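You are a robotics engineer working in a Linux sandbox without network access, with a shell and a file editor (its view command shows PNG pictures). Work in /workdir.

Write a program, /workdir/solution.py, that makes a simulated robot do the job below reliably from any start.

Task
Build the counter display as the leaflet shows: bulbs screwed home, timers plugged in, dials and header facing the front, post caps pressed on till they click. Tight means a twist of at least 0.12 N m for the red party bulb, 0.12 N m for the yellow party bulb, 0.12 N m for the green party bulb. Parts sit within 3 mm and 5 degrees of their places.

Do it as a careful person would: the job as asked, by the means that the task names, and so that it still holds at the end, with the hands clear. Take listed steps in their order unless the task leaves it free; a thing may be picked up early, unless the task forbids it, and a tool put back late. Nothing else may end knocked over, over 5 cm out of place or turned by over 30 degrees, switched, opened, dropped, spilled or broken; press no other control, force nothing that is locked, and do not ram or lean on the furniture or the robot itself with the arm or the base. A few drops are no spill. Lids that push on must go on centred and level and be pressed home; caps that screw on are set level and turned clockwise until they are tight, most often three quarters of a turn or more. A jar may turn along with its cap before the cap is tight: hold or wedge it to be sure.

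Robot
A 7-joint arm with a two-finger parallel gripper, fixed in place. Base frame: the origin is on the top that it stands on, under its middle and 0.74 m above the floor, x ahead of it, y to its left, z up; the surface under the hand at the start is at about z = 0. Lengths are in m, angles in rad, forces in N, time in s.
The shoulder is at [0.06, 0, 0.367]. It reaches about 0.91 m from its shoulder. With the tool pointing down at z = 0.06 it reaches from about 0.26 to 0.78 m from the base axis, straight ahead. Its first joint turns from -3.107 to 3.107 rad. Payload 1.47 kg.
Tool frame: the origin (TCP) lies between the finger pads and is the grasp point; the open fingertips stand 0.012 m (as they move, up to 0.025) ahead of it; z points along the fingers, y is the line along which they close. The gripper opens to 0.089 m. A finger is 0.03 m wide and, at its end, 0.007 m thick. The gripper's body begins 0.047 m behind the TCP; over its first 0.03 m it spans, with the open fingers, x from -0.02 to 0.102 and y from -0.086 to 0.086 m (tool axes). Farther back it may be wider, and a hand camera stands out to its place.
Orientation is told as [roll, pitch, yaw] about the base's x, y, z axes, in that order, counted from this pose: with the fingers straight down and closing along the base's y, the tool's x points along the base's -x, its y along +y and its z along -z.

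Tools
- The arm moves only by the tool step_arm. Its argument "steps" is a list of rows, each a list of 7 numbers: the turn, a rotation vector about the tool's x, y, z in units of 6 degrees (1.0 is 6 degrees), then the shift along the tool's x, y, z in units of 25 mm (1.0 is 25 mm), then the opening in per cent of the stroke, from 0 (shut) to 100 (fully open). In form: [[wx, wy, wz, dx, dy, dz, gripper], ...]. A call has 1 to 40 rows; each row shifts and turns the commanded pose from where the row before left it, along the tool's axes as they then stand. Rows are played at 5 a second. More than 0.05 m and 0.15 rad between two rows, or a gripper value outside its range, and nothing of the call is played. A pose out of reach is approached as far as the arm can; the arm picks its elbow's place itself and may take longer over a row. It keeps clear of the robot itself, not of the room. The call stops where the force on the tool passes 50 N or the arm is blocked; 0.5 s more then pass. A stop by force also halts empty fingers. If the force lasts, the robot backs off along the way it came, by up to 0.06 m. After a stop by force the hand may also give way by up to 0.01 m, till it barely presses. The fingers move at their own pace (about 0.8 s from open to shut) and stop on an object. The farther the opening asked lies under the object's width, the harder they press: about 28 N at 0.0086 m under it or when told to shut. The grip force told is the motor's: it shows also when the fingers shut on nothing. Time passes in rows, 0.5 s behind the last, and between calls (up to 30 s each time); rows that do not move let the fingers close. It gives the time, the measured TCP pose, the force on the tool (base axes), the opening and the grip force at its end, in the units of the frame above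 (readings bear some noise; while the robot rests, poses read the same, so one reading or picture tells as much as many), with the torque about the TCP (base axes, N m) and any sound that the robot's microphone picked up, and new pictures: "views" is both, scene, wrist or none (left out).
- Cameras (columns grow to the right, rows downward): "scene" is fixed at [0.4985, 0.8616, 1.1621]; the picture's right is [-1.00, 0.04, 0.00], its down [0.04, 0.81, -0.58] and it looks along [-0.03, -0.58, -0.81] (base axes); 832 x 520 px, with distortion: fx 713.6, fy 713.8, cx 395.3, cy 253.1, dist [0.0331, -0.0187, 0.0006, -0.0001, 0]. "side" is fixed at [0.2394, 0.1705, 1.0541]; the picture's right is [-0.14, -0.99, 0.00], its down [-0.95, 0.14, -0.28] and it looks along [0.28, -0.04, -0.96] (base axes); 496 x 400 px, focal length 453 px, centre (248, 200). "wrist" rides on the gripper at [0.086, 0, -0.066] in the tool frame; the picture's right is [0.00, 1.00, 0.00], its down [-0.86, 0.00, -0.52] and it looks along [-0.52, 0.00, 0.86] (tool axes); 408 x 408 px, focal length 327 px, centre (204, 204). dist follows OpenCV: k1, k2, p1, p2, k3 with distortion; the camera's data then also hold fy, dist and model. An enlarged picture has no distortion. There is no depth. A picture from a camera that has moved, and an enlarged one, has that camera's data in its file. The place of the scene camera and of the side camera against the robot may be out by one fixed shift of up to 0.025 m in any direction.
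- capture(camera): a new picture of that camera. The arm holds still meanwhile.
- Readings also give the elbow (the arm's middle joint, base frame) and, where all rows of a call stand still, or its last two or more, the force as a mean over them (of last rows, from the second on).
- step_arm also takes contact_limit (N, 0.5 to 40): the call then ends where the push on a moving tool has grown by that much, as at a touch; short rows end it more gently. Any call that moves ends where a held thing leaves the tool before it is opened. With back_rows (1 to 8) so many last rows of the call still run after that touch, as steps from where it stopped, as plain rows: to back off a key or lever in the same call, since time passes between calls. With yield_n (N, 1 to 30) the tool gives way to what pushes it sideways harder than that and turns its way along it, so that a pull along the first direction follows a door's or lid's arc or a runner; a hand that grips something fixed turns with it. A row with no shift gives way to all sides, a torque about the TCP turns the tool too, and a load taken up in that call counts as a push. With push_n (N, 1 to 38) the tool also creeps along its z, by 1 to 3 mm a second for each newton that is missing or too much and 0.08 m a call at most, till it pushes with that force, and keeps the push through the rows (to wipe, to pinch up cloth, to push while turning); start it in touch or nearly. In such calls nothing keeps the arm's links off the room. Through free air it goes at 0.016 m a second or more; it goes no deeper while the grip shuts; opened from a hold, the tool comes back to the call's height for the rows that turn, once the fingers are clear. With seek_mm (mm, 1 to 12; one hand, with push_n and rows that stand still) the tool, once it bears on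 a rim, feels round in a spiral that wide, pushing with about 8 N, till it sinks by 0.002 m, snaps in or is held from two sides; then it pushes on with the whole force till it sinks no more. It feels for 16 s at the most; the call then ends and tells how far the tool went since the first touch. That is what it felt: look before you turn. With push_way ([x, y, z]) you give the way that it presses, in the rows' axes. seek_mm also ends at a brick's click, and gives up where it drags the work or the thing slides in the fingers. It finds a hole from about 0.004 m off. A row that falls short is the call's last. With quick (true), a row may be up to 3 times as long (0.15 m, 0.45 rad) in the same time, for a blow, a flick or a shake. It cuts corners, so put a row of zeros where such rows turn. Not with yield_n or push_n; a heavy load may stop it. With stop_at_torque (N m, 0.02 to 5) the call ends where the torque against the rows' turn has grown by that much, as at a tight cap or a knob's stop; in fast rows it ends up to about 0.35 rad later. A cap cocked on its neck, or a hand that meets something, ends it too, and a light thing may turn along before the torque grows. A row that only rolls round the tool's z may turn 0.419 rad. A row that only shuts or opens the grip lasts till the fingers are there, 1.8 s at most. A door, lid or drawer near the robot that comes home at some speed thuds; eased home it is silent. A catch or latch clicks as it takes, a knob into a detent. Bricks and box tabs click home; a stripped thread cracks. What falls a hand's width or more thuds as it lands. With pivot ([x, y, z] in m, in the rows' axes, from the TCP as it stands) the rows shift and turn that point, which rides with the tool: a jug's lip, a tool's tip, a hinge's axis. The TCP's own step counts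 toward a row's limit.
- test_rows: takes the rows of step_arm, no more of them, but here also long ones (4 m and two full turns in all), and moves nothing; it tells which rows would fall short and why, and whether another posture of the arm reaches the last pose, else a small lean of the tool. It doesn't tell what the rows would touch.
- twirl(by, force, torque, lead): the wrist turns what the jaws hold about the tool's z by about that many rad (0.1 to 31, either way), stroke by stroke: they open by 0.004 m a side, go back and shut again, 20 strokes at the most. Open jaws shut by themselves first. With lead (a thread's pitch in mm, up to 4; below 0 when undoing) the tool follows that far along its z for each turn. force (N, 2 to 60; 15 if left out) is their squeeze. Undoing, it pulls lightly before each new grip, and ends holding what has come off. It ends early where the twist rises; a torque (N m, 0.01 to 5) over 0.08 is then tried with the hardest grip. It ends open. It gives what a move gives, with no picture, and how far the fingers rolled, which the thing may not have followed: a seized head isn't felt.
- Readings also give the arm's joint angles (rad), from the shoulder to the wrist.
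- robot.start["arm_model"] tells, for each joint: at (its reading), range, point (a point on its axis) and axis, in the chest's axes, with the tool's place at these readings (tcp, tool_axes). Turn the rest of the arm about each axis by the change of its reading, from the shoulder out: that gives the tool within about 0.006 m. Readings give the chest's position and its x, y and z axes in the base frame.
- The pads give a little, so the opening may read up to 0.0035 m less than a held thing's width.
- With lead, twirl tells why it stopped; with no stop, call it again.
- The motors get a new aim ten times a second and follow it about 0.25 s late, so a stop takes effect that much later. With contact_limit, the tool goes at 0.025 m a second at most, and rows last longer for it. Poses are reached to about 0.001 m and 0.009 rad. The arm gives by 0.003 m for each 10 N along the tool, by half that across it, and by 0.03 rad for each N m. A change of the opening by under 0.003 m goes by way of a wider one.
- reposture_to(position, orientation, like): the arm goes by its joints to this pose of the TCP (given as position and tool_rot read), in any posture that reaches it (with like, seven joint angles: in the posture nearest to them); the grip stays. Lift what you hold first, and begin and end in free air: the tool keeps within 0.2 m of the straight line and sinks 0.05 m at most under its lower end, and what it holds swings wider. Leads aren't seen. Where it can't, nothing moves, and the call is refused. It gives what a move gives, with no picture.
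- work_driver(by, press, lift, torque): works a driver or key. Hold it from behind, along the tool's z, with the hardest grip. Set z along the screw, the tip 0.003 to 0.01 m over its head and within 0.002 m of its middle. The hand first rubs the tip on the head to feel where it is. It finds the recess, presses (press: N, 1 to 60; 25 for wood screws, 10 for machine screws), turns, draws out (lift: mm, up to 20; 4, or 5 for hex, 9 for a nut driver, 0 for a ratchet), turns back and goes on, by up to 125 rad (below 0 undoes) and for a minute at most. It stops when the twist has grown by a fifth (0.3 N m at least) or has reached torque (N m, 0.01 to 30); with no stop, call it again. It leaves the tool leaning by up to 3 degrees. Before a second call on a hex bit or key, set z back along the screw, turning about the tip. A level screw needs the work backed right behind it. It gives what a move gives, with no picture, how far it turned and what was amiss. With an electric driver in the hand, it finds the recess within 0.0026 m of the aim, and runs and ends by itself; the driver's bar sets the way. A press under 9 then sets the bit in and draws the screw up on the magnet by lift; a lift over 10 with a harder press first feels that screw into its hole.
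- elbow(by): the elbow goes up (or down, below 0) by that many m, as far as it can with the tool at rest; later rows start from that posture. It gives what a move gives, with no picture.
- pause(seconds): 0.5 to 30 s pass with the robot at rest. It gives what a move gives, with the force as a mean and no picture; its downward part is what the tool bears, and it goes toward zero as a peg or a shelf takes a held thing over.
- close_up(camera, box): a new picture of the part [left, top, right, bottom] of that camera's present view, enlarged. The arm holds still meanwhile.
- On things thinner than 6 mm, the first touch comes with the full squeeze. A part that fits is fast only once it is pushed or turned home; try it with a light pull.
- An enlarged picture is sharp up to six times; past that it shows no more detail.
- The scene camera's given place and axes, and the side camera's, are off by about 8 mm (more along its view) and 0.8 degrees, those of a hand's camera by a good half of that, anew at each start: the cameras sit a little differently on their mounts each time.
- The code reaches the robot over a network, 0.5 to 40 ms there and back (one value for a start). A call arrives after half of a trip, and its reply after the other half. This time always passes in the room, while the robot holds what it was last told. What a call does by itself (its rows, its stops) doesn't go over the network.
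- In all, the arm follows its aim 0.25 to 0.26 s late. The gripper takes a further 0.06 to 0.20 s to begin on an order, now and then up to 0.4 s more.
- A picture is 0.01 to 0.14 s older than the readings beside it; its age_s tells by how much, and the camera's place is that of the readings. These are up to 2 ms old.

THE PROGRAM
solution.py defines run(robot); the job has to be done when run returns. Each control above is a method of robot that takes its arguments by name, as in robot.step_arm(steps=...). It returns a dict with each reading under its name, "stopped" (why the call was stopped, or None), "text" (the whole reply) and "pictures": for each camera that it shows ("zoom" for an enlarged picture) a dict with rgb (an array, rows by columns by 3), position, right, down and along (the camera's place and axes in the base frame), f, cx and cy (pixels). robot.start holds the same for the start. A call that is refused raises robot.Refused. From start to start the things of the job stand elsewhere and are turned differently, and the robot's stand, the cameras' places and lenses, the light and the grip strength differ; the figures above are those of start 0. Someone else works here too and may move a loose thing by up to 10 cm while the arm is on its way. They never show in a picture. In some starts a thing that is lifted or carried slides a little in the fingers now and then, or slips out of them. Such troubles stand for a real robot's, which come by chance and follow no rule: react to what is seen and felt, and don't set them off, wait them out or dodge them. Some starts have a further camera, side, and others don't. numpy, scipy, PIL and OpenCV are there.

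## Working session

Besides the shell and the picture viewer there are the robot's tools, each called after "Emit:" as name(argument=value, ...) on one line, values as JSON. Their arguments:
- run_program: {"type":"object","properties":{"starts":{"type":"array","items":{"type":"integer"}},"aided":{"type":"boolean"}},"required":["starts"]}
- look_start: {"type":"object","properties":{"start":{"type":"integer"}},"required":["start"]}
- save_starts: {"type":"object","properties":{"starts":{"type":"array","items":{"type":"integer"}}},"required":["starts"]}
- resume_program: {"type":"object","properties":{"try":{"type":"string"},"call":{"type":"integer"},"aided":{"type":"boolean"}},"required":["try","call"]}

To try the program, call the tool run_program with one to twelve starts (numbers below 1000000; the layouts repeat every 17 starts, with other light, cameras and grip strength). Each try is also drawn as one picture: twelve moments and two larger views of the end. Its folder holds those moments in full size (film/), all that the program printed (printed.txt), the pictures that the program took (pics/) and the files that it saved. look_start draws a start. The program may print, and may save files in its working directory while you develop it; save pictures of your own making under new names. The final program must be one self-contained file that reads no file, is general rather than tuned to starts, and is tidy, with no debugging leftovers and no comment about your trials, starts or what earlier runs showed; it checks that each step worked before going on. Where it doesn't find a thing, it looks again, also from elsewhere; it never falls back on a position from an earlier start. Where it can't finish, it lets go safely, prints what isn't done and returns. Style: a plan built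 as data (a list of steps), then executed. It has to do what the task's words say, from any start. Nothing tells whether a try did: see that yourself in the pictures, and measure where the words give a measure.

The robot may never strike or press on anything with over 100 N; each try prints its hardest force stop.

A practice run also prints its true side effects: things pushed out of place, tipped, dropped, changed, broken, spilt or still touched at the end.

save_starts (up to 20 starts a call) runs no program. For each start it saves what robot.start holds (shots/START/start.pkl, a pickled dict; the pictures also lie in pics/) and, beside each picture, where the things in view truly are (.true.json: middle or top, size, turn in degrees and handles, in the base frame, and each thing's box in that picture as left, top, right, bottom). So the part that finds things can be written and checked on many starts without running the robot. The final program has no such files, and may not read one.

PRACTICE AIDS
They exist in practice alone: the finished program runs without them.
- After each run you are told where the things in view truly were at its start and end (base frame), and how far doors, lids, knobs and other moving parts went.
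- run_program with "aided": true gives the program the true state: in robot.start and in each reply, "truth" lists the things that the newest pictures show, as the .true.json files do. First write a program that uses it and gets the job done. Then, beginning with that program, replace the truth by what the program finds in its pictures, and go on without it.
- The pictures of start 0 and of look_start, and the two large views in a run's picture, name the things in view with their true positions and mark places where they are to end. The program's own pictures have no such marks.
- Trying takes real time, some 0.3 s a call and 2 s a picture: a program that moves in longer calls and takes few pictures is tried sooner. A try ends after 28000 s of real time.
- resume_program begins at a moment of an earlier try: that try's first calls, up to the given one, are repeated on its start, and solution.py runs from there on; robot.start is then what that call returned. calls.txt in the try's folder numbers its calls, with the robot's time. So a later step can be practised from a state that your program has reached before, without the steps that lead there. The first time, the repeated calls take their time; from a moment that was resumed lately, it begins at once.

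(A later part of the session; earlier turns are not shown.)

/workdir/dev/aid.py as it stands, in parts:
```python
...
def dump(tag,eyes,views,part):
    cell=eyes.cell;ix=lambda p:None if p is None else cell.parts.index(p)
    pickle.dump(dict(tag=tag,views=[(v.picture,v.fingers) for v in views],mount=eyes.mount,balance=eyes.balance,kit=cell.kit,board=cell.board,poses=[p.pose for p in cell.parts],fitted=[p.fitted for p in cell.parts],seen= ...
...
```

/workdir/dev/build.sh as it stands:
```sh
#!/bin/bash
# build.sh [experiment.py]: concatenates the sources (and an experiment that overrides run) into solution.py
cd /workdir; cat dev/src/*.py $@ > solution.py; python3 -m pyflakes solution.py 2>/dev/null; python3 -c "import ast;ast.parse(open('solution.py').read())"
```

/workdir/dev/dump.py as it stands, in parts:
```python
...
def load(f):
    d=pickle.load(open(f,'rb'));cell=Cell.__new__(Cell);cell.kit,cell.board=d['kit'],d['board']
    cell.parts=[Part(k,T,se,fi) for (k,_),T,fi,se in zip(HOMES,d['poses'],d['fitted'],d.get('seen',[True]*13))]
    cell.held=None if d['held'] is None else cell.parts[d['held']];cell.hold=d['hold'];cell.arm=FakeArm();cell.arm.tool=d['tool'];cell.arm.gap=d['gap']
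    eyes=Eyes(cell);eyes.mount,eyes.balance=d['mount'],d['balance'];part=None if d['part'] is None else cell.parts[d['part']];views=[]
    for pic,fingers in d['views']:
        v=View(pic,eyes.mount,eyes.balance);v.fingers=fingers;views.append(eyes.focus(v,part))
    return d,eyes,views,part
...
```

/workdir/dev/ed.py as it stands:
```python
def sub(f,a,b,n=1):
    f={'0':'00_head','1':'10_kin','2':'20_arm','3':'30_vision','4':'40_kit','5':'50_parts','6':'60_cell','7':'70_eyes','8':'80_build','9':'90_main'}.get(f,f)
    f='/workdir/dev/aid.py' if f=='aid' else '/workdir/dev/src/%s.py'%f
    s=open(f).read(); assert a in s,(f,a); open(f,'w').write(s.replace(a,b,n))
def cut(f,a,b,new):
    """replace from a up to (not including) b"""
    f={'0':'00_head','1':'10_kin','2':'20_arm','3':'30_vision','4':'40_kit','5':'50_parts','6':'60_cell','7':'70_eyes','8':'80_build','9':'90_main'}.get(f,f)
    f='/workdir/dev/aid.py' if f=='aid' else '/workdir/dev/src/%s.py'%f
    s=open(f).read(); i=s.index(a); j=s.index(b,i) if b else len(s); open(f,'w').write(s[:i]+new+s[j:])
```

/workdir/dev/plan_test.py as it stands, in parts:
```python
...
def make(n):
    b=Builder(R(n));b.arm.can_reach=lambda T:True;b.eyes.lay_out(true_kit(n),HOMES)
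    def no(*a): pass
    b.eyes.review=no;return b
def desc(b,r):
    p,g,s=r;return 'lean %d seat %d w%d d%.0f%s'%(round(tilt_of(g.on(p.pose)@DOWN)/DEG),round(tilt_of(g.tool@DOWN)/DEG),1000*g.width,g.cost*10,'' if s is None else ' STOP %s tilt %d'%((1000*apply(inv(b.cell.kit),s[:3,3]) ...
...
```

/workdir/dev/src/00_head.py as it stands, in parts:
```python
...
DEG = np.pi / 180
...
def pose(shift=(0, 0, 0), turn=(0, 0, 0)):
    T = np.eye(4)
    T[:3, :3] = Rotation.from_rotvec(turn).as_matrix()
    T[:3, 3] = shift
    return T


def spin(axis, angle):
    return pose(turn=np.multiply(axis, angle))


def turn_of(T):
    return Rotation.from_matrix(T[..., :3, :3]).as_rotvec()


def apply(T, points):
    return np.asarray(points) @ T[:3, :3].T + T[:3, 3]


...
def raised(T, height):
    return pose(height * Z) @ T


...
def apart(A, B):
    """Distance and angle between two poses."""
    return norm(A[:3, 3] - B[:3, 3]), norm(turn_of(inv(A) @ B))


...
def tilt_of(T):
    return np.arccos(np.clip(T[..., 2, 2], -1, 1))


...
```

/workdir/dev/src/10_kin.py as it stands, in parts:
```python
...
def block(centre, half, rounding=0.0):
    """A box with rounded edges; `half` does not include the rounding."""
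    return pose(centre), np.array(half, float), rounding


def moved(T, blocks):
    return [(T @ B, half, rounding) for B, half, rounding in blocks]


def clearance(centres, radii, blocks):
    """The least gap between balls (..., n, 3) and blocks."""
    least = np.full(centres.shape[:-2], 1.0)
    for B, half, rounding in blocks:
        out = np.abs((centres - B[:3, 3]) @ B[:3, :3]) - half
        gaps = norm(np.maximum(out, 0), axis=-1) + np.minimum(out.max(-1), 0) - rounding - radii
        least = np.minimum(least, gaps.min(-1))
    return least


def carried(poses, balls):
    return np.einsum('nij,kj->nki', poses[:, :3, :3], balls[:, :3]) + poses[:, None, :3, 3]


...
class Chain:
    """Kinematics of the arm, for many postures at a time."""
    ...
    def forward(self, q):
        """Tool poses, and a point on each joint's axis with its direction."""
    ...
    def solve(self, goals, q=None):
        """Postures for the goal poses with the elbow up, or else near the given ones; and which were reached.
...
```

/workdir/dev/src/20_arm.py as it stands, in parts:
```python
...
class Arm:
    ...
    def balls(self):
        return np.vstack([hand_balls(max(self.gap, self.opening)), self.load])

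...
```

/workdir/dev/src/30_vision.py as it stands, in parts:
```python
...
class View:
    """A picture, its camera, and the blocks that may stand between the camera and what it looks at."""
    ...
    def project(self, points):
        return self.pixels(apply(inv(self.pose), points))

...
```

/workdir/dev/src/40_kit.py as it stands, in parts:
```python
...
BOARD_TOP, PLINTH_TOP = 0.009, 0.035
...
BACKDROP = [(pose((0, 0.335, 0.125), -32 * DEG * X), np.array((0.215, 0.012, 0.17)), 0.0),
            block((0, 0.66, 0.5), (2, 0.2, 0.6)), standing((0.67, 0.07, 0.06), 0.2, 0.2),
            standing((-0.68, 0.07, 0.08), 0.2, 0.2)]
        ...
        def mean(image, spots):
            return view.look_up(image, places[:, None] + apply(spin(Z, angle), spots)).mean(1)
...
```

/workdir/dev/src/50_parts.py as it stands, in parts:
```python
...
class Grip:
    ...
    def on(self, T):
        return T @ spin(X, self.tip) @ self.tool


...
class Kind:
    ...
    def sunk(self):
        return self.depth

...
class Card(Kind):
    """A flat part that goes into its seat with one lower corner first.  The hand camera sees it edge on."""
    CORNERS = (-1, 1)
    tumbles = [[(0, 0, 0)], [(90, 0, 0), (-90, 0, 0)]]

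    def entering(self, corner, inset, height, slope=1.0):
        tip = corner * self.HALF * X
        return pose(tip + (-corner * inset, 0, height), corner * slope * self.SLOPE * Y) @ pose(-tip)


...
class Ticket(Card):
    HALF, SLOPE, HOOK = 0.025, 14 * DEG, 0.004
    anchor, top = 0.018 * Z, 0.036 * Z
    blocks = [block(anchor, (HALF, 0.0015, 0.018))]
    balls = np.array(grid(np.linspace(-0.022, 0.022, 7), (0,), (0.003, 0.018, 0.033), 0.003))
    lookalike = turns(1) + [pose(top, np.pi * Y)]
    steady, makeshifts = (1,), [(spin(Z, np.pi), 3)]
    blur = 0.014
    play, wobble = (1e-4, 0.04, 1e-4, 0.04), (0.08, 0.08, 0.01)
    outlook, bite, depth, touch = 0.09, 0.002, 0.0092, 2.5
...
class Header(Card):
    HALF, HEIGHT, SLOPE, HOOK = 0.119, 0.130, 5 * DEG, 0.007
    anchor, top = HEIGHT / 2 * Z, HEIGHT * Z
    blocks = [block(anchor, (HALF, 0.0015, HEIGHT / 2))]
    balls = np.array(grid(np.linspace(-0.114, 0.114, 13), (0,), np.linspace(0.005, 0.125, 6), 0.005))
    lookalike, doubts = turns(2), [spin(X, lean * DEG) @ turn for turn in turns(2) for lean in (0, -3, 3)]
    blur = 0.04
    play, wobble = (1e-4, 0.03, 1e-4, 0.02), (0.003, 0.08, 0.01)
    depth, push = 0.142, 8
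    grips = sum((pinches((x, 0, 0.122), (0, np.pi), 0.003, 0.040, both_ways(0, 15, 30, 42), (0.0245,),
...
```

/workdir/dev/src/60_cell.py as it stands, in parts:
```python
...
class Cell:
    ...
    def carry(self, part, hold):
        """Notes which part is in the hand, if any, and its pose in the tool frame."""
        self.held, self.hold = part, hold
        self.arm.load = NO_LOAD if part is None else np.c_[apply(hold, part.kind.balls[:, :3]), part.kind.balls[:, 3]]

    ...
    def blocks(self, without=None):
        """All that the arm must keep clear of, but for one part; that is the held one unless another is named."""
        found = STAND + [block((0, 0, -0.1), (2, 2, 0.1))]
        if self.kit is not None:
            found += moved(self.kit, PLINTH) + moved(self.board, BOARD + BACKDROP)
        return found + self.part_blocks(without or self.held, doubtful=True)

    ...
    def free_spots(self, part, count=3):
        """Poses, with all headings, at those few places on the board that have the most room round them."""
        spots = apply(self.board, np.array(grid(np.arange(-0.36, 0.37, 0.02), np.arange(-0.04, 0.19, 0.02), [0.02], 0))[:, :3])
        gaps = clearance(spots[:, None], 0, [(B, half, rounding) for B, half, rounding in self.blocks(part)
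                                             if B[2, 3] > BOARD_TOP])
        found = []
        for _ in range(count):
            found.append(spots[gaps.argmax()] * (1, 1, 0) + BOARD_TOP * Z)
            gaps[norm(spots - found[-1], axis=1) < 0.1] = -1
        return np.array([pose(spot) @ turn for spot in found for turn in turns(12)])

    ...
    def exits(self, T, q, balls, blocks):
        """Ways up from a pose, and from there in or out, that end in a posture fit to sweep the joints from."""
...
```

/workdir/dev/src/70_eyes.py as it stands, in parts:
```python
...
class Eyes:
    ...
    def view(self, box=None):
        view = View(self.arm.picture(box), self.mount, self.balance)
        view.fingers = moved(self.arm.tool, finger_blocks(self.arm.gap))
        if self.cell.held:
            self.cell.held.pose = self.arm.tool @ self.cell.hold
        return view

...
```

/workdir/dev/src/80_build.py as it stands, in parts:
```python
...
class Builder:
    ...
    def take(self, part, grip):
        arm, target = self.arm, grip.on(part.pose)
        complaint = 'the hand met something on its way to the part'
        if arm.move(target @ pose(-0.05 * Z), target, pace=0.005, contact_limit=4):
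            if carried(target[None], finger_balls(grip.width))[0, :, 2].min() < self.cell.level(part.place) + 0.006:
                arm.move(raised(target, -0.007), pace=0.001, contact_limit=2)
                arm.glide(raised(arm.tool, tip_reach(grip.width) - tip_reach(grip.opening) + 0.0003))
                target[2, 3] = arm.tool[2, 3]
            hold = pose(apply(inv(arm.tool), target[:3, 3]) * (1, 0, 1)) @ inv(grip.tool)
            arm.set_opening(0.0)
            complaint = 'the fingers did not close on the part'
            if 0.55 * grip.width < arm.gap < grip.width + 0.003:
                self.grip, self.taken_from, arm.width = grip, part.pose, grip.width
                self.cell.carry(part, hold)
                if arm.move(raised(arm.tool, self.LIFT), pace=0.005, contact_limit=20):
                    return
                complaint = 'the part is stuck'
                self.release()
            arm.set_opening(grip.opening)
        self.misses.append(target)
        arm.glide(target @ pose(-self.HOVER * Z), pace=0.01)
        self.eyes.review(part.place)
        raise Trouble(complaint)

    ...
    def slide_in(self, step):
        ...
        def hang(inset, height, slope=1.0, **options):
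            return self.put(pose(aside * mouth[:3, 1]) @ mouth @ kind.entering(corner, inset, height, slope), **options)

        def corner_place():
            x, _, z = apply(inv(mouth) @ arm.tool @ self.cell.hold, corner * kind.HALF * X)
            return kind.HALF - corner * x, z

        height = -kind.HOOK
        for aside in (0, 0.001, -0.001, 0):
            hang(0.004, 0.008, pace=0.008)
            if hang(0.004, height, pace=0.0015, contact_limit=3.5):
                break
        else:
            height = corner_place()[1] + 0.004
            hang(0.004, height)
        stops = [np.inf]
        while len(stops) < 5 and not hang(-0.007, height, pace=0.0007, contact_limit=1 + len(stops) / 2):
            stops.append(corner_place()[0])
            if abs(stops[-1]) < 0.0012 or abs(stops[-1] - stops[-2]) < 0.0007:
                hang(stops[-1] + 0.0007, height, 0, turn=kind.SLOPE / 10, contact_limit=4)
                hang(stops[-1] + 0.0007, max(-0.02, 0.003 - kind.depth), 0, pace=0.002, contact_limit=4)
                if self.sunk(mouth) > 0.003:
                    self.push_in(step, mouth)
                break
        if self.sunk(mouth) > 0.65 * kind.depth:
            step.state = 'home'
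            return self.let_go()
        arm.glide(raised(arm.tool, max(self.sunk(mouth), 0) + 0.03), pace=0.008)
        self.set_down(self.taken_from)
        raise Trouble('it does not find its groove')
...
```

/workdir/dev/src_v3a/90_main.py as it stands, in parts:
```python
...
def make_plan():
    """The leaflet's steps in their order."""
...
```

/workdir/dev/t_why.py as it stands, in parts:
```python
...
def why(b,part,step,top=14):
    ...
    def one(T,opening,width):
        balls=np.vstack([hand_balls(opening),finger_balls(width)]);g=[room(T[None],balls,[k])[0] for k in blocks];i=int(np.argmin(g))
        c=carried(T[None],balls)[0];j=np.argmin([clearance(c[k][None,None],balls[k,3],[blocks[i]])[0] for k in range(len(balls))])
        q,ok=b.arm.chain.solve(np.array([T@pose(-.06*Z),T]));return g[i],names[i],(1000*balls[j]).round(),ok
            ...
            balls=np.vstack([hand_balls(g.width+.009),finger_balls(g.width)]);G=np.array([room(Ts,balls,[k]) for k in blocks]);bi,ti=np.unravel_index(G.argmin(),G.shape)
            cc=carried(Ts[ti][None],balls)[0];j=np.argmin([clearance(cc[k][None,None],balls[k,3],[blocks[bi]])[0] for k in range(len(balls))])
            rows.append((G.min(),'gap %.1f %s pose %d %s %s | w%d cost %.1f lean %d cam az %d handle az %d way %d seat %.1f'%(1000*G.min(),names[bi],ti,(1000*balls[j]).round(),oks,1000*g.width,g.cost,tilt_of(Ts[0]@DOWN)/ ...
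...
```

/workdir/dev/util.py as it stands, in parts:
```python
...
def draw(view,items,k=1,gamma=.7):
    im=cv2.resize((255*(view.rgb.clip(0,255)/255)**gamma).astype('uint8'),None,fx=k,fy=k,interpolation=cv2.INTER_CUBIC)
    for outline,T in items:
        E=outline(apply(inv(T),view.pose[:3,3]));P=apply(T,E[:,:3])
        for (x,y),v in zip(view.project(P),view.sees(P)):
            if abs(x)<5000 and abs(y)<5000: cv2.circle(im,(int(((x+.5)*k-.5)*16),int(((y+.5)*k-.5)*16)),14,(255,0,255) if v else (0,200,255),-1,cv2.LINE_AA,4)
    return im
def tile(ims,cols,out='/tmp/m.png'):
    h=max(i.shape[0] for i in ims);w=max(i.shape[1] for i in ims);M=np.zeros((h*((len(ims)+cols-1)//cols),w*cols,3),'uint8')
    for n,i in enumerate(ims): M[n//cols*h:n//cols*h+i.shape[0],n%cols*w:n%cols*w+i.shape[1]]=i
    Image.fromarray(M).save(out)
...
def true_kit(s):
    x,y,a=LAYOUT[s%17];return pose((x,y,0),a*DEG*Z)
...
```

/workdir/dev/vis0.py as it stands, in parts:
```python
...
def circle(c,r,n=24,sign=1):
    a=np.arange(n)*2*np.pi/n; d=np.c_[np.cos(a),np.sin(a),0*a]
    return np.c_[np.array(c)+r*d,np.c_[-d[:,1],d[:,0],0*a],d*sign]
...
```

```bash
cd /workdir/dev; python3 - <<'EOF'
from ed import *
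cut('1','def clearance','def carried','''def distances(points, B, half, rounding):
    """How far points are outside a block."""
    x, y, z = np.moveaxis(np.abs((points - B[:3, 3]) @ B[:3, :3]) - half, -1, 0)
    outside = np.sqrt(np.maximum(x, 0) ** 2 + np.maximum(y, 0) ** 2 + np.maximum(z, 0) ** 2)
    return outside + np.minimum(np.maximum(np.maximum(x, y), z), 0) - rounding


def clearance(centres, radii, blocks):
    """The least gap to the blocks for each of n sets of balls (n, k, 3)."""
    least = np.ones(len(centres))
    if len(centres):
        middles = centres.mean(0)
        spans = norm(centres - middles, axis=2).max(0) + radii
        bounds = [(distances(middles, *piece) - spans, piece) for piece in blocks]
        for bound, piece in sorted(bounds, key=lambda pair: pair[0].min()):
            near = bound < least.max()
            if near.any():
                least = np.minimum(least, (distances(centres[:, near], *piece) - radii[near]).min(1))
    return least


''')
sub('1',"return np.einsum('nij,kj->nki', poses[:, :3, :3], balls[:, :3]) + poses[:, None, :3, 3]","return balls[:, :3] @ poses[:, :3, :3].transpose(0, 2, 1) + poses[:, None, :3, 3]")
cut('6','        gaps = clearance(spots[:, None], 0,','        found = []\n        for _ in range(count)','''        gaps = np.min([distances(spots, *piece) for piece in self.blocks(part) if piece[0][2, 3] > BOARD_TOP], axis=0)
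''')
EOF
sed -i 's/clearance(c\[k\]\[None,None\],balls\[k,3\]/clearance(c[k][None,None],balls[k:k+1,3]/; s/clearance(cc\[k\]\[None,None\],balls\[k,3\]/clearance(cc[k][None,None],balls[k:k+1,3]/' t_why.py
bash build.sh; python3 -m cProfile -s tottime plan_test.py 7 | head -24 | cut -c1-700
cat > t_way.py <<'EOF'
from plan_test import *
import dump
def rebuild(f,n):
    d=pickle.load(open(f,'rb'));b=make(n);c=b.cell;c.kit,c.board=d['kit'],d['board']
    for p,T,fi,se in zip(c.parts,d['poses'],d['fitted'],d['seen']): p.pose,p.fitted,p.seen=T,fi,se
    b.arm.tool=d['tool'];b.arm.q=b.arm.chain.solve(d['tool'][None])[0][0];b.arm.gap=b.arm.opening=d['gap']
    return d,b
if __name__=='__main__':
    d,b=rebuild('/workdir/runs/023_start17/d0875_spot10.pkl',0);c=b.cell
    for p in c.parts: print(type(p.kind).__name__,p.seen,p.fitted,(1000*apply(inv(c.kit),p.place)).round(),round(tilt_of(p.pose)/DEG))
    for t in d['truth']: print(t['name'],(1000*apply(inv(c.kit),t['centre'])).round(),t['tilt'])
EOF
python3 t_way.py; tail -32 ../runs/023_start17/calls.txt | cut -c1-150
```

```text
layout 7: bulb lean 0 seat 0 w45 d0 (3s) | screw True 24 32 | bulb lean 0 seat 0 w45 d0 (2s) | screw True 12 38 | bulb lean 0 seat 0 w45 d0 (2s) | screw True 9 42 | timer lean 15 seat 15 w52 d7 (4s) | timer lean 0 seat 0 w52 d0 (2s) | ticket lean 24 seat 24 w3 d5 (2s) | ticket lean 12 seat 12 w3 d10 (1s) | ticket lean 12 seat 12 w3 d10 (1s) | post lean 0 seat 0 w16 d0 (3s) | post lean 0 seat 0 w16 d0 (1s) | header lean 0 seat 0 w3 d0 (2s) | cap lean 15 seat 15 w23 d10 (5s) | cap lean 15 seat 15 w23 d15 (2s) | 
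         5772659 function calls (5756995 primitive calls) in 34.239 seconds

   Ordered by: internal time

   ncalls  tottime  percall  cumtime  percall filename:lineno(function)
    41110    6.933    0.000    8.258    0.000 solution.py:154(distances)
     4354    6.232    0.001   11.254    0.003 solution.py:197(forward)
      184    3.304    0.018   17.757    0.097 solution.py:209(solve)
      578    2.986    0.005   12.468    0.022 solution.py:161(clearance)
   288712    1.673    0.000    2.478    0.000 numeric.py:1420(normalize_axis_tuple)
    34394    1.615    0.000    4.918    0.000 numeric.py:1556(cross)
   138285    1.213    0.000    1.213    0.000 {method 'reduce' of 'numpy.ufunc' objects}
   144356    1.201    0.000    4.224    0.000 numeric.py:1482(moveaxis)
     3877    0.731    0.000    0.934    0.000 _linalg.py:382(solve)
    87700    0.617    0.000    0.853    0.000 _twodim_base_impl.py:176(eye)
     4244    0.465    0.000    0.831    0.000 numeric.py:2373(isclose)
    14264    0.361    0.000    0.475    0.000 solution.py:30(pose)
     4244    0.320    0.000    0.401    0.000 _linalg.py:2380(det)
      578    0.284    0.000    0.286    0.000 solution.py:175(carried)
985323/984009    0.261    0.000    0.262    0.000 {built-in method builtins.len}
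   577424    0.254    0.000    0.388    0.000 numeric.py:1469(<genexpr>)
   144936    0.241    0.000    0.425    0.000 {built-in method builtins.sorted}
     5687    0.230    0.000    0.494    0.000 _linalg.py:2623(norm)
Bulb True True [-73.   4. 101.] 1
Bulb True False [ -2.   5. 100.] 0
Bulb True True [74.  5. 98.] 2
Timer True True [148. -22.  74.] 1
Timer True True [-148.  -22.   74.] 1
Ticket True True [-72. -66.  54.] 2
Ticket True True [  0. -66.  53.] 1
Ticket True True [ 72. -66.  53.] 1
Post True True [-121.   66.  123.] 0
Post True True [119.  65. 123.] 1
Header True False [-402.   88.   74.] 0
Cap True False [-315.  -45.   18.] 0
Cap True False [-245.  -45.   18.] 0
grooved post [-121.   66.  124.] 0
grooved post [118.  65. 124.] 0
header board [-397.   90.   74.] 0
red price ticket [-73. -67.  53.] 0
yellow price ticket [ -1. -67.  53.] 0
green price ticket [ 71. -67.  53.] 0
post cap [-312.  -46.   18.] 0
post cap [-242.  -45.   18.] 0
red party bulb [-74.   4.  83.] 0
yellow party bulb [-15.   9.  78.] 67
green party bulb [70.  4. 83.] 0
dial timer [146. -23.  66.] 0
dial timer [-150.  -22.   66.] 0
display leaflet [-18. 344. 133.] 0
display kit board [-2. 69. 19.] 0
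blue tape gun [534.  74.  29.] 0
display plinth [-1. -1. 40.] 0
shipping label [-547.  -13.   75.] 0
label feeder [-547.   13.   38.] 0
870 1917.0 s test_rows
871 1917.1 s test_rows
872 1918.2 s step_arm
873 1926.1 s reposture_to
874 1927.1 s step_arm
875 1927.1 s capture
876 1930.6 s step_arm
877 1931.9 s step_arm
878 1934.3 s step_arm
879 1940.5 s step_arm
880 1945.3 s step_arm
881 1946.2 s step_arm
882 1946.3 s capture
883 1947.4 s step_arm
884 1949.8 s step_arm
885 1953.3 s step_arm
886 1954.7 s step_arm
887 1955.8 s step_arm
888 1955.8 s capture
889 1957.0 s step_arm
890 1959.5 s step_arm
891 1963.1 s step_arm
892 1964.4 s step_arm
893 1965.5 s step_arm
894 1965.6 s capture
895 1966.8 s step_arm
896 1969.3 s step_arm
897 1973.5 s step_arm
898 1974.8 s step_arm
899 1976.1 s step_arm
900 1976.1 s capture
901 1977.3 s step_arm
```

```bash
cd /workdir/dev; ls ../runs/023_start17/pics | tail -12; python3 - <<'EOF'
from util import *
fs=sorted(glob.glob('/workdir/runs/023_start17/pics/*.png'),key=lambda f:int(f.split('/')[-1].split('_')[0]))[-6:]
tile([np.array(Image.open(f).convert('RGB')) for f in fs],3)
for f in fs:
    j=json.load(open(f[:-4]+'.json'));print(f[-20:],{k:np.round(v,3).tolist() for k,v in j.items() if k in('position','along')})
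EOF
```

```text
928_wrist.json
928_wrist.png
935_wrist.json
935_wrist.png
942_wrist.json
942_wrist.png
948_wrist.json
948_wrist.png
954_wrist.json
954_wrist.png
960_wrist.json
960_wrist.png
7/pics/928_wrist.png {'position': [0.671, 0.097, 0.297], 'along': [0.391, 0.673, -0.628]}
7/pics/935_wrist.png {'position': [0.654, 0.422, 0.199], 'along': [0.64, -0.597, -0.483]}
7/pics/942_wrist.png {'position': [0.6, 0.144, 0.373], 'along': [-0.652, -0.642, -0.404]}
7/pics/948_wrist.png {'position': [0.6, 0.145, 0.369], 'along': [-0.646, -0.648, -0.404]}
7/pics/954_wrist.png {'position': [0.6, 0.146, 0.369], 'along': [-0.647, -0.651, -0.398]}
7/pics/960_wrist.png {'position': [0.6, 0.146, 0.37], 'along': [-0.641, -0.654, -0.402]}
```

View /tmp/m.png

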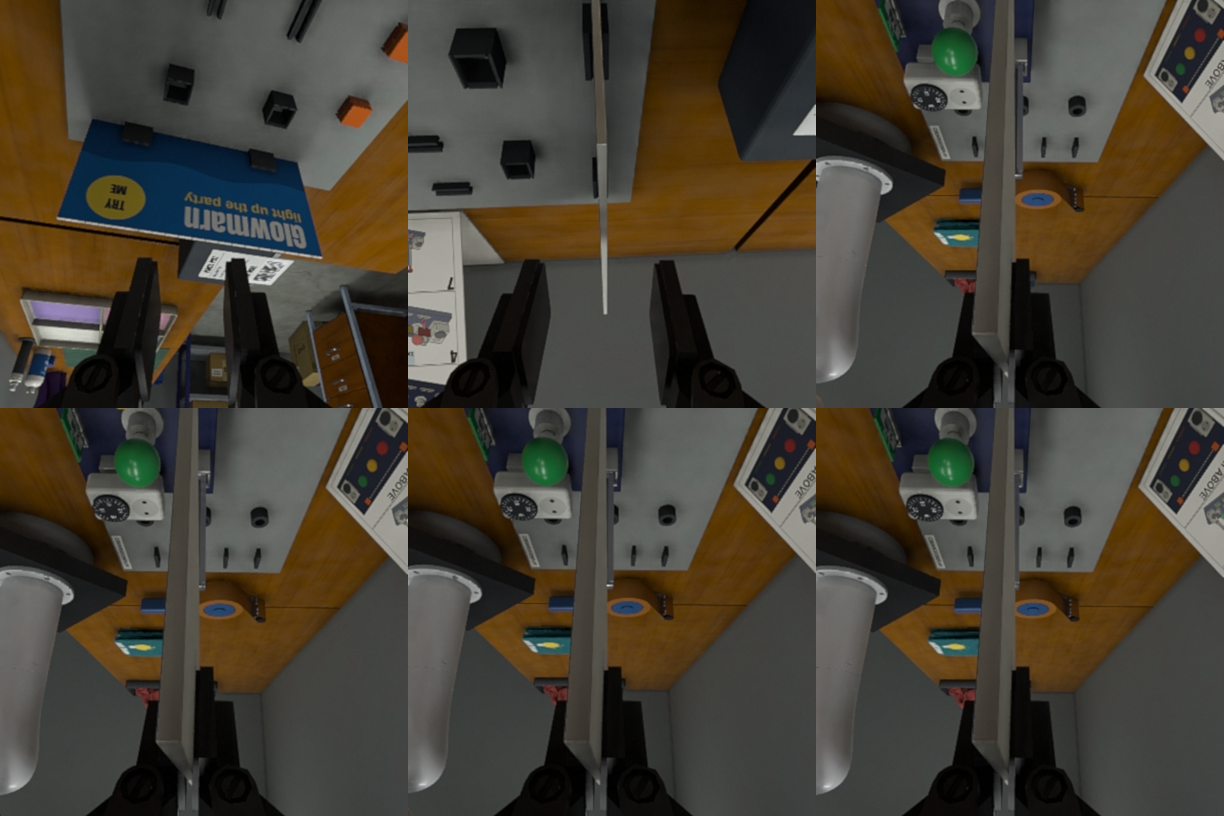

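```bash
cd /workdir/dev; cat > t_way2.py <<'EOF'
from t_way import *
d,b=rebuild('/workdir/runs/023_start17/d0875_spot10.pkl',0);c=b.cell;step=make_plan()[10]
b.arm.chain=c.chain=Chain(pickle.load(open('/workdir/shots/0/start.pkl','rb')))
part=c.parts[10]
part.pose=pose((0,0,0))@part.pose
T=b.arm.tool@pose(.06*Z)
g=min(Header.grips,key=lambda g:apart(g.on(part.pose),T)[0]+.1*apart(g.on(part.pose),T)[1]);print(desc(b,(part,g,None)),g.tip/DEG)
b.grip=g;c.carry(part,inv(g.tool));b.arm.gap=.003;b.arm.opening=0
for up in (0,.02,.04):
  for goal in (raised(part.pose,up)@g.tool,raised(g.on(part.pose),up)):
    q,ok=c.chain.solve(goal[None]);print(up,ok,q,1000*apart(c.chain.forward(q)[0][0],goal)[0],len(c.exits(goal,q[0],b.arm.balls(),c.blocks())))
print(c.chain.low,c.chain.high)
EOF
python3 t_way2.py; cd ..; grep -l "slide in the header" runs/*/printed.txt; grep -h -A14 "== slide in the header" runs/02[23]*/printed.txt | grep -E "==|choose|touch|sunk|header:|slide" | cut -c1-150 | head -70
```

```text
lean 30 seat 30 w3 d15 2.7
0 [False] [[ 0.67  1.34 -0.32  0.61 -0.21  1.11 -1.66]] 15.931608462703535 0
0 [ True] [[ 0.61  1.37 -0.14  0.52 -0.4   1.12 -1.6 ]] 0.0192460703231786 13
0.02 [False] [[ 0.66  1.39 -0.36  0.45 -0.16  1.21 -1.7 ]] 12.537306052305295 0
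0.02 [ True] [[ 0.61  1.33 -0.14  0.55 -0.4   1.13 -1.61]] 0.015796509238960196 13
0.04 [False] [[ 0.67  1.35 -0.38  0.47 -0.14  1.22 -1.72]] 12.756140669877603 0
0.04 [ True] [[ 0.61  1.3  -0.14  0.55 -0.4   1.16 -1.63]] 0.014894190351329521 10
[-3.05 -2.02 -3.05 -0.05 -3.05 -1.66 -3.05] [3.05 2.06 3.05 3.16 3.05 3.11 3.05]
runs/015_start9/printed.txt
runs/016_start9/printed.txt
runs/017_start2/printed.txt
runs/017_start7/printed.txt
runs/020_start13/printed.txt
runs/020_start14/printed.txt
runs/020_start2/printed.txt
runs/020_start3/printed.txt
runs/023_start17/printed.txt
runs/023_start19/printed.txt
runs/023_start20/printed.txt
runs/023_start23/printed.txt
runs/023_start24/printed.txt
runs/023_start31/printed.txt
== slide in the header call 867 t=1908
 choose 871 lean 30 seat 30 roll 3 w 3 
slide in the header: there is no free way
slide in the header: there is no free way
slide in the header: there is no free way
== slide in the header call 572 t=1286
 choose 576 lean 0 seat 0 roll 0 w 3 
  touch 589 foot [ -3.8  65.3 216.6] goal [ -7.5  66.  215.4] F [-0.3 -2.  -0.2]
  touch 590 foot [ -4.   64.5 215.7] goal [ -7.5  66.  215.4] F [ 0.4 -1.4 -0.8]
 sunk 594 140.8 of 142.0
== press on the left cap call 599 t=1362
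 choose 601 lean 0 seat 0 roll 0 w 23 
== slide in the header call 462 t=1104
 choose 466 lean 30 seat 30 roll 3 w 3 
  touch 480 foot [ -3.5  66.3 215.9] goal [ -7.5  66.  215.4] F [ 0.1 -1.  -0.7]
  touch 481 foot [ -4.2  66.2 215.7] goal [ -7.5  66.  215.4] F [ 1.  -1.9 -0.1]
  touch 482 foot [ -4.2  66.3 215.9] goal [ -7.5  66.  215.4] F [ 0.6 -1.9  1.1]
 sunk 488 131.9 of 142.0
== press on the left cap call 493 t=1183
 choose 495 lean 0 seat 0 roll 0 w 23 
 sunk 509 10.5 of 9.0
== slide in the header call 381 t=922
 choose 388 lean 15 seat 15 roll 3 w 3 
  touch 402 foot [ -5.1  64.5 215.1] goal [ -7.5  66.  215.4] F [-2.  -0.9 -0.5]
  touch 403 foot [ -6.1  65.9 215.2] goal [ -7.5  66.  215.4] F [-2.  -2.  -0.4]
  touch 410 foot [-396.5   88.3    9.1] goal [-395.7   88.5   -1. ] F [-0.4  0.3 -0.1]
slide in the header: it does not find its groove
 choose 417 lean 15 seat 15 roll 3 w 3 
  touch 431 foot [ -4.8  65.8 215.7] goal [ -7.5  66.  215.4] F [-0.5 -0.8 -1.3]
  touch 432 foot [ -5.4  65.9 215. ] goal [ -7.5  66.  215.4] F [-0.4 -0.7 -1. ]
 sunk 436 141.8 of 142.0
== slide in the header call 341 t=815
 choose 345 lean 1 seat 0 roll 0 w 3 
  touch 358 foot [  4.4  66.1 215.3] goal [  7.5  66.  215.4] F [ 0.   0.7 -0.6]
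  touch 359 foot [  5.   66.5 215.2] goal [  7.5  66.  215.4] F [-1.3  1.5  0.6]
 sunk 363 141.5 of 142.0
== press on the left cap call 368 t=888
 choose 370 lean 15 seat 15 roll 0 w 23 
 sunk 382 9.3 of 9.0
```

```bash
cd /workdir; for f in runs/01[5-7]*/printed.txt runs/02[03]*/printed.txt; do echo $f; awk '/== slide in the header/{p=1} /== press on the left/{p=0} p' $f | grep -E "spot|touch|sunk|confirm|plinth|slide " | cut -c1-140 | head -9; done
```

```text
runs/015_start9/printed.txt
== slide in the header call 294 t=718
 spot 300 header board True err [ 1.4 -0.6 -1.4] yaw 0 tilt 0.2/0 sup 0.97 n 72 cpu 0.2
slide in the header: the fingers did not close on the part
 spot 308 header board True err [-0.6  3.6 -8.5] yaw 0 tilt 2.6/3 sup 0.93 n 242 cpu 0.4
 spot 315 header board True err [ 1.9  1.4 -4.6] yaw 0 tilt 2.6/3 sup 0.97 n 280 cpu 0.5
 spot 321 header board True err [-12.5  16.   -9.3] yaw 0 tilt 3.1/3 sup 0.90 n 251 cpu 0.5
 spot 325 header board True err [-7.5 11.  -7.6] yaw 0 tilt 3.3/3 sup 0.92 n 274 cpu 0.5
 spot 329 header board True err [-16.1  20.4  -8.8] yaw 0 tilt 3.4/3 sup 0.95 n 280 cpu 0.5
slide in the header: it cannot be picked up
runs/016_start9/printed.txt
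== slide in the header call 203 t=395
 spot 210 header board True err [-0.8 -0.1 -0.1] yaw 0 tilt 0.2/0 sup 0.99 n 68 cpu 0.7
  touch 219 foot [ -4.   66.  215.4] goal [ -7.5  66.  215.4] F [-0.8 -1.2  0.4]
 sunk 223 141.4 of 142.0
 confirm 228 True views 1 0.76 err [0.  1.2 1.7] yaw 0 tilt 0.6/0 true off [-0.   0.4 -0. ] sup 0.98 n 53
runs/017_start14/printed.txt
runs/017_start2/printed.txt
== slide in the header call 252 t=974
slide in the header: there is no free way
slide in the header: there is no free way
slide in the header: there is no free way
slide in the header: there is no free way
slide in the header: there is no free way
slide in the header: there is no free way
runs/017_start3/printed.txt
runs/017_start7/printed.txt
== slide in the header call 368 t=903
 spot 372 header board True err [-0.7  0.3 -0.1] yaw 0 tilt 0.8/0 sup 1.00 n 64 cpu 0.6
  touch 381 foot [  4.   65.8 215.4] goal [  7.5  66.  215.4] F [ 0.8  1.3 -0.6]
 sunk 385 141.6 of 142.0
 confirm 389 True views 1 0.82 err [-0.1  1.4  2.4] yaw 0 tilt 0.7/0 true off [ 0.4 -0.8 -0. ] sup 0.98 n 57
runs/020_start13/printed.txt
== slide in the header call 351 t=757
 spot 356 header board True err [-0.1  5.8 -0. ] yaw 0 tilt 0.2/0 sup 0.97 n 63
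 spot 362 header board True err [ 0.2  5.7 -0. ] yaw 0 tilt 0.1/0 sup 0.94 n 61
 spot 370 header board True err [ 0.7 -0.   0.4] yaw 0 tilt 2.5/3 sup 0.98 n 87
slide in the header: the part is stuck
 spot 376 header board True err [ 0.8 -0.5  0.4] yaw 0 tilt 2.5/3 sup 0.91 n 58
 spot 384 header board True err [0.6 1.5 0.4] yaw 0 tilt 2.5/3 sup 0.87 n 77
slide in the header: the part is stuck
 spot 390 header board True err [ -0.5 -42.8   0.2] yaw 0 tilt 3.5/3 sup 0.79 n 45
runs/020_start14/printed.txt
== slide in the header call 635 t=1396
 spot 640 header board True err [-1.2  1.9  0. ] yaw 0 tilt 0.0/0 sup 0.82 n 51
  plinth [-0.7  0.5] sup 1.00 n 45
  touch 650 foot [ -0.4  66.  215.2] goal [  7.5  66.  215.4] F [-0.2  1.5  0. ]
  touch 651 foot [ -0.8  68.3 208.4] goal [ -1.6  66.  205. ] F [0.8 1.2 2.2]
                                                                                                                                            
runs/020_start2/printed.txt
runs/020_start3/printed.txt
== slide in the header call 385 t=821
 spot 390 header board True err [-0.4  3.8 -0.1] yaw 0 tilt 0.0/0 sup 0.97 n 62
  ~slide 395 reposture_to header board [1.  0.  3.1] tilt 6
  touch 400 foot [ -1.8  64.5 215.1] goal [ -7.5  66.  215.4] F [-0.1 -1.3 -1.2]
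  touch 401 foot [ -1.9  65.2 215.7] goal [ -7.5  66.  215.4] F [-0.3 -1.7 -0.4]
 sunk 407 138.2 of 142.0
 confirm 412 True views 1 0.37 err [ 2.3 -0.3  1. ] yaw 0 tilt 0.6/0 true off [-2.5 -0.2 -0. ] sup 1.00 n 40
runs/023_start17/printed.txt
== slide in the header call 867 t=1908
 spot 869 header board True err [-4.8 -2.6  0.2] yaw 0 tilt 0.4/0 sup 0.87 n 78
 spot 875 header board True err [-0.7 -2.6  0. ] yaw 0 tilt 0.1/0 sup 0.98 n 55
slide in the header: there is no free way
slide in the header: there is no free way
slide in the header: there is no free way
                                                                                                                                            
runs/023_start19/printed.txt
== slide in the header call 572 t=1286
 spot 574 header board True err [-1.4  0.8  0. ] yaw 0 tilt 0.5/0 sup 1.00 n 90
 spot 579 header board True err [-0.3  0.8 -0. ] yaw 0 tilt 0.1/0 sup 0.85 n 55
  plinth [0.1 0.6] sup 1.00 n 77
  touch 589 foot [ -3.8  65.3 216.6] goal [ -7.5  66.  215.4] F [-0.3 -2.  -0.2]
  touch 590 foot [ -4.   64.5 215.7] goal [ -7.5  66.  215.4] F [ 0.4 -1.4 -0.8]
 sunk 594 140.8 of 142.0
 confirm 599 True views 1 0.09 err [0.4 0.6 0.1] yaw 0 tilt 0.2/0 true off [-0.6 -0.7 -0. ] sup 0.46 n 24
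runs/023_start20/printed.txt
== slide in the header call 462 t=1104
 spot 464 header board True err [-1.3  1.2  0. ] yaw 0 tilt 0.7/0 sup 1.00 n 90
 spot 470 header board True err [-0.2  1.2 -0. ] yaw 0 tilt 0.1/0 sup 0.97 n 70
  touch 480 foot [ -3.5  66.3 215.9] goal [ -7.5  66.  215.4] F [ 0.1 -1.  -0.7]
  touch 481 foot [ -4.2  66.2 215.7] goal [ -7.5  66.  215.4] F [ 1.  -1.9 -0.1]
  touch 482 foot [ -4.2  66.3 215.9] goal [ -7.5  66.  215.4] F [ 0.6 -1.9  1.1]
 sunk 488 131.9 of 142.0
 confirm 493 True views 1 0.20 err [ 1.7  1.2 -0.6] yaw 0 tilt 0.2/0 true off [-1.9 -1.3 -0. ] sup 0.58 n 30
runs/023_start23/printed.txt
== slide in the header call 381 t=922
 spot 386 header board True err [-0.5  0.3 -0. ] yaw 0 tilt 0.5/0 sup 1.00 n 87
 spot 392 header board True err [ 0.4  0.4 -0. ] yaw 0 tilt 0.0/0 sup 0.97 n 60
  plinth [-0.5  0.2] sup 0.85 n 45
  touch 402 foot [ -5.1  64.5 215.1] goal [ -7.5  66.  215.4] F [-2.  -0.9 -0.5]
  touch 403 foot [ -6.1  65.9 215.2] goal [ -7.5  66.  215.4] F [-2.  -2.  -0.4]
  touch 410 foot [-396.5   88.3    9.1] goal [-395.7   88.5   -1. ] F [-0.4  0.3 -0.1]
slide in the header: it does not find its groove
 spot 415 header board True err [-0.3 -0.1 -0.1] yaw 0 tilt 0.4/0 sup 1.00 n 90
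runs/023_start24/printed.txt
== slide in the header call 341 t=815
 spot 343 header board True err [-1.2  0.1  0.1] yaw 0 tilt 0.5/0 sup 1.00 n 90
 spot 348 header board True err [0.5 0.1 0. ] yaw 0 tilt 0.1/0 sup 0.85 n 53
  touch 358 foot [  4.4  66.1 215.3] goal [  7.5  66.  215.4] F [ 0.   0.7 -0.6]
  touch 359 foot [  5.   66.5 215.2] goal [  7.5  66.  215.4] F [-1.3  1.5  0.6]
 sunk 363 141.5 of 142.0
 confirm 368 True views 1 0.24 err [0.2 0.  0.7] yaw 0 tilt 0.2/0 true off [-0.1  0.1 -0. ] sup 0.52 n 27
runs/023_start31/printed.txt
```

```bash
cd /workdir; ls runs/023_start20 | grep -v pkl; for f in runs/01[67]*/printed.txt runs/02[03]*/printed.txt; do awk -v f=$f '/^== /{t=$0} /confirm/{ if (t ~ /post|header|cap|look/) {sub(/ call.*/,"",t); match($0,/true off \[[^]]*\]/); print substr(f,6,11), substr(t,4), $3, substr($0,RSTART+9,RLENGTH-9)} }' $f; done | uniq | awk '{printf "%s | ", $0; if (NR%2==0) print ""}' | cut -c1-200 | head -50
```

```text
calls.txt
film
film.png
pics
printed.txt
solution.py
016_start9/ stand up the left post True [0.1 0.3 0.5] | 016_start9/ stand up the right post True [ 1.  -0.1  0.5] | 
016_start9/ slide in the header True [-0.   0.4 -0. ] | 016_start9/ press on the left cap True [-0.3  0.  -0. ] | 
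016_start9/ press on the right cap True [ 0.4  0.1 -0. ] | 017_start7/ stand up the left post True [-0.6 -1.3  0.5] | 
017_start7/ stand up the right post True [-0.6 -0.2  0.5] | 017_start7/ slide in the header True [ 0.4 -0.8 -0. ] | 
017_start7/ press on the left cap True [-0.6 -0.3 -0. ] | 020_start13 stand up the left post True [-0.7 -0.2  0.5] | 
020_start13 stand up the right post True [-0.4 -0.   0.5] | 020_start13 press on the left cap True [-1.3 -0.  -0. ] | 
020_start13 press on the right cap True [-1.3 -0.7 -0. ] | 020_start14 stand up the left post True [ 1.  -0.7  0.5] | 
020_start14 stand up the right post True [ 0.5 -0.5  0.5] | 020_start3/ stand up the left post True [-0.3 -0.5  0.5] | 
020_start3/ stand up the right post True [-0.5 -0.   0.5] | 020_start3/ slide in the header True [-2.5 -0.2 -0. ] | 
020_start3/ press on the left cap True [-0.5  0.5 -0. ] | 020_start3/ press on the right cap True [-0.5  1.  -0. ] | 
023_start17 stand up the left post True [-1.3 -0.1  0.5] | 023_start17 stand up the right post True [-1.6 -1.   0.5] | 
023_start19 stand up the left post True [ 0.4 -0.8  0.5] | 023_start19 stand up the right post True [ 0.4 -0.4  0.5] | 
023_start19 slide in the header True [-0.6 -0.7 -0. ] | 023_start19 press on the left cap True [ 0.3 -0.7 -0. ] | 
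023_start19 press on the right cap True [ 0.7 -1.  -0. ] | 023_start20 stand up the left post True [-0.9 -0.7  0.5] | 
023_start20 stand up the right post True [-0.9 -0.8  0.5] | 023_start20 slide in the header True [-1.9 -1.3 -0. ] | 
023_start20 press on the left cap True [ 0.1 -0.7 -0. ] | 023_start20 press on the right cap True [-0.9 -0.8 -0. ] | 
023_start20 look over False [-0.9 -0.7  0.5] | 023_start23 stand up the left post True [-0.3  0.   0.5] | 
023_start23 stand up the right post True [-1.3 -0.3  0.5] | 023_start23 slide in the header True [-1.4 -0.3 -0. ] | 
023_start23 press on the left cap False [-0.2 -0.8 -0. ] | 023_start23 press on the left cap True [-0.6 -0.7 -0. ] | 
023_start23 press on the right cap True [-0.2  0.5  0. ] | 023_start23 look over False [-0.6 -0.7  0.5] | 
023_start23 look over False [-0.2  0.5  0.5] | 023_start24 stand up the left post True [-0.   0.4  0.5] | 
023_start24 stand up the right post True [-0.   0.4  0.5] | 023_start24 slide in the header True [-0.1  0.1 -0. ] | 
023_start24 press on the left cap False [-0.1 -1.1 -0. ] | 023_start24 press on the left cap True [-0.7 -0.4 -0. ] | 
```

```bash
cd /workdir/dev; python3 - <<'EOF'
from ed import *
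sub('8','self.grip, self.taken_from, arm.width = grip, part.pose, grip.width','self.grip, self.taken_from, arm.width = grip, part.pose @ spin(X, grip.tip), grip.width')
sub('5','''    """A flat part that goes into its seat with one lower corner first.  The hand camera sees it edge on."""
''','''    """A flat part that goes into its seat with one lower corner first.  The hand camera sees it edge on.

    HALF: half its length; SLOPE: how it is tilted at first; HOOK: how far its corner then reaches into the groove.
    SLACK: how far past its place it goes before the groove's end is felt.
    """
''')
sub('5','HALF, SLOPE, HOOK = 0.025, 14 * DEG, 0.004','HALF, SLOPE, HOOK, SLACK = 0.025, 14 * DEG, 0.004, 0.0007')
sub('5','HALF, HEIGHT, SLOPE, HOOK = 0.119, 0.130, 5 * DEG, 0.007','HALF, HEIGHT, SLOPE, HOOK, SLACK = 0.119, 0.130, 5 * DEG, 0.007, 0.0035')
cut('8','        stops = [np.inf]','                if self.sunk(mouth) > 0.003:','''        stops = [np.inf]
        while len(stops) < 6 and not hang(-0.007 - 2 * kind.SLACK, height, pace=0.0007, contact_limit=1.2 + 0.4 * len(stops)):
            stops.append(corner_place()[0] + kind.SLACK)
            if abs(stops[-1]) < 0.0008 or abs(stops[-1] - stops[-2]) < 0.0005 + kind.SLACK / 4:
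                hang(stops[-1], height, 0, turn=kind.SLOPE / 10, contact_limit=4)
                hang(stops[-1], max(-0.02, 0.003 - kind.depth), 0, pace=0.002, contact_limit=4)
''')
EOF
bash build.sh; cd ..; grep -h -A12 "== slot in" runs/02[03]*/printed.txt | grep -E "touch|sunk" | cut -c1-100 | awk '/touch/{printf "%s %s %s -> %s %s; ",$4,$5,$6,$9,$10} /sunk/{print $3}' | head -30; ls runs/023_start19/d02[23]*; cd dev; cat > t_way3.py <<'EOF'
from t_way import *
from t_why import why
import dump
f=glob.glob('/workdir/runs/023_start19/d0233_spot*.pkl')[0]
d,b=rebuild(f,2);c=b.cell;p=c.parts[d['part']];print((1000*apply(inv(c.kit),p.place)).round(),turn_of(inv(c.kit)@p.pose)/DEG)
why(b,p,make_plan()[3],8)
_,eyes,views,part=dump.load(f)
def box(view,im,piece,k=2):
    B,h,r=piece;P=np.array(list(itertools.product((-1,1),repeat=3)))*(h+r)
    for i,j in itertools.combinations(range(8),2):
        if (P[i]!=P[j]).sum()==1:
            L=apply(B,np.linspace(P[i],P[j],60));L=L[apply(inv(view.pose),L)[:,2]>.03]
            for x,y in view.project(L)*k:
                if abs(x)<3000 and abs(y)<3000: cv2.circle(im,(int(x),int(y)),1,(0,255,0),-1)
im=draw(views[0],[(part.kind.outline,part.pose)],2);box(views[0],im,moved(c.board,BACKDROP[:1])[0])
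v=View(pickle.load(open('/workdir/shots/2/start.pkl','rb'))['pictures']['scene']);im2=draw(v,[],2);box(v,im2,moved(true_kit(2),BACKDROP[:1])[0])
tile([im,im2[:900,200:1200]],2)
EOF
python3 t_way3.py
```

```text
[-247.4 114.7 9. -> [-246.6 115.; [ 4.1 -66. -> goal [; [ -0.2 -66.1 -> [ -7.7; 8.9
[ 72.1 -65.9 -> [ 64.3; 9.3
38.2
[-70.3 -66.2 45.8] -> -66. 46.2]; [-70.3 -66.5 45.8] -> -66. 46.2]; [-68.8 -65.8 40.5] -> -66. 40.2]; 9.0
[-244.9 182.7 9.2] -> 182.9 -1.3]; [ 75.7 -67.9 -> [ 64.3; [ 74.2 -68. -> [ 64.3; [ 72.9 -68. -> [ 64.3; [ 72.8 -68.1 -> [ 64.3; [ 73.2 -68.1 -> [ 74.2; [ 73.2 -68. -> [ 74.2; [-244.2 40.7 17.9] -> 42. -1.2]; [-73.5 -65.7 46.6] -> -66. 46.2]; 9.2
[ 0.7 -66.2 -> [ 7.7; 10.1
[ 70.8 -66.6 -> [ 64.3; [ 72.2 -66.3 -> [ 72.2; [ 72. -66.2 -> [ 72.2; [-247. 44.1 8.5] -> 43.3 -1.2]; [-246.6 114.3 7.5] -> 114.5 -1.; [ 0.2 -66.1 -> [ -7.7; [ 2. -66.2 -> [ 1.6; [ 0.7 -66.3 -> [ 1.6; 9.1
[ 70.6 -66. -> [ 64.3; 9.2
37.5
[-68.9 -65.9 48.1] -> -66. 46.2]; [-69.7 -64.7 45.7] -> -65. 46.2]; [-72.9 -64.8 46.3] -> -65. 46.2]; 8.6
[ 1.9 -65.5 -> [ -7.7; [ 1.1 -65.5 -> [ -7.7; [ -1.5 -65.5 -> [ -7.7; [ -0.6 -65.4 -> [ -0.1; 9.0
[ 73.8 -65.4 -> [ 64.3; [ 70.3 -65.3 -> [ 64.3; 7.8
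[-70. -65.4 49.3] -> -66. 46.2]; [-68.7 -66.1 48.3] -> -65. 46.2]; [-73.3 -67.1 45.9] -> -67. 46.2]; 8.4
[ 72.5 -67.4 -> [ 72.; 9.3
[-74.9 -66.3 46. -> [-75.3 -66.; [-74.6 -64.8 54.8] -> -65. 46.2]; [-74. -67. 45.8] -> -67. 46.2]; [-73.7 -67. 47.1] -> -67. 46.2]; [-74.4 -67.2 40.5] -> -67. 38.; 3.7
[-247. 113.9 14.8] -> 114.1 -1.; [ -0.6 -66.4 -> [ -7.7; 9.2
[ 70.6 -66.4 -> [ 64.3; 9.1
34.0
[-71.9 -65.5 47.1] -> -66. 46.2]; [-73.7 -65.9 40.6] -> -66. 40.2]; 9.0
[ 0.2 -65.6 -> [ -7.7; 9.3
[ 70.5 -66.5 -> [ 64.3; 9.0
37.9
[-71.8 -66.3 45.9] -> -66. 46.2]; 9.5
[ 73. -65.7 -> [ 79.7; 9.4
34.3
[-72.8 -66.2 51. -> [-72. -66.; [-246.1 113. 8.7] -> 112.8 -1.3]; [-73.9 -65.9 51.7] -> -66. 37.2]; [ 70.9 -67.3 -> [ 72.; 9.7
runs/023_start19/d0226_spot4.pkl
runs/023_start19/d0228_study4.pkl
runs/023_start19/d0233_spot4.pkl
runs/023_start19/d0235_spot4.pkl
runs/023_start19/d0237_spot4.pkl
runs/023_start19/d0239_spot4.pkl
[240. 247.  34.] [-99.61  88.18  59.66]
gap 8.0 backdrop [   0.    0. -247.   55.] [ True  True] | w36 cost 2.5 lean 45 cam az -98 handle az -41 seat inf
gap 7.2 table [ 12. -31.  18.   4.] [ True  True] | w36 cost 2.0 lean 45 cam az -98 handle az -41 seat inf
gap 7.2 table [-12.  31.  18.   4.] [False  True] | w36 cost 2.5 lean 60 cam az 65 handle az -58 seat inf
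gap 4.2 table [-12.  31.  18.   4.] [False  True] | w36 cost 2.0 lean 60 cam az 65 handle az -58 seat inf
gap 1.4 backdrop [-40.  -8. -85.  19.] [ True  True] | w36 cost 2.5 lean 34 cam az -86 handle az -15 seat inf
gap 0.6 backdrop [-40.  -8. -85.  19.] [ True  True] | w36 cost 2.0 lean 34 cam az -86 handle az -15 seat inf
gap 0.5 backdrop [ 93.   0. -79.  22.] [ True  True] | w36 cost 2.0 lean 34 cam az 93 handle az -15 seat inf
gap 0.3 backdrop [ 93.   0. -79.  22.] [ True  True] | w36 cost 2.5 lean 34 cam az 93 handle az -15 seat inf
-- seatable
```

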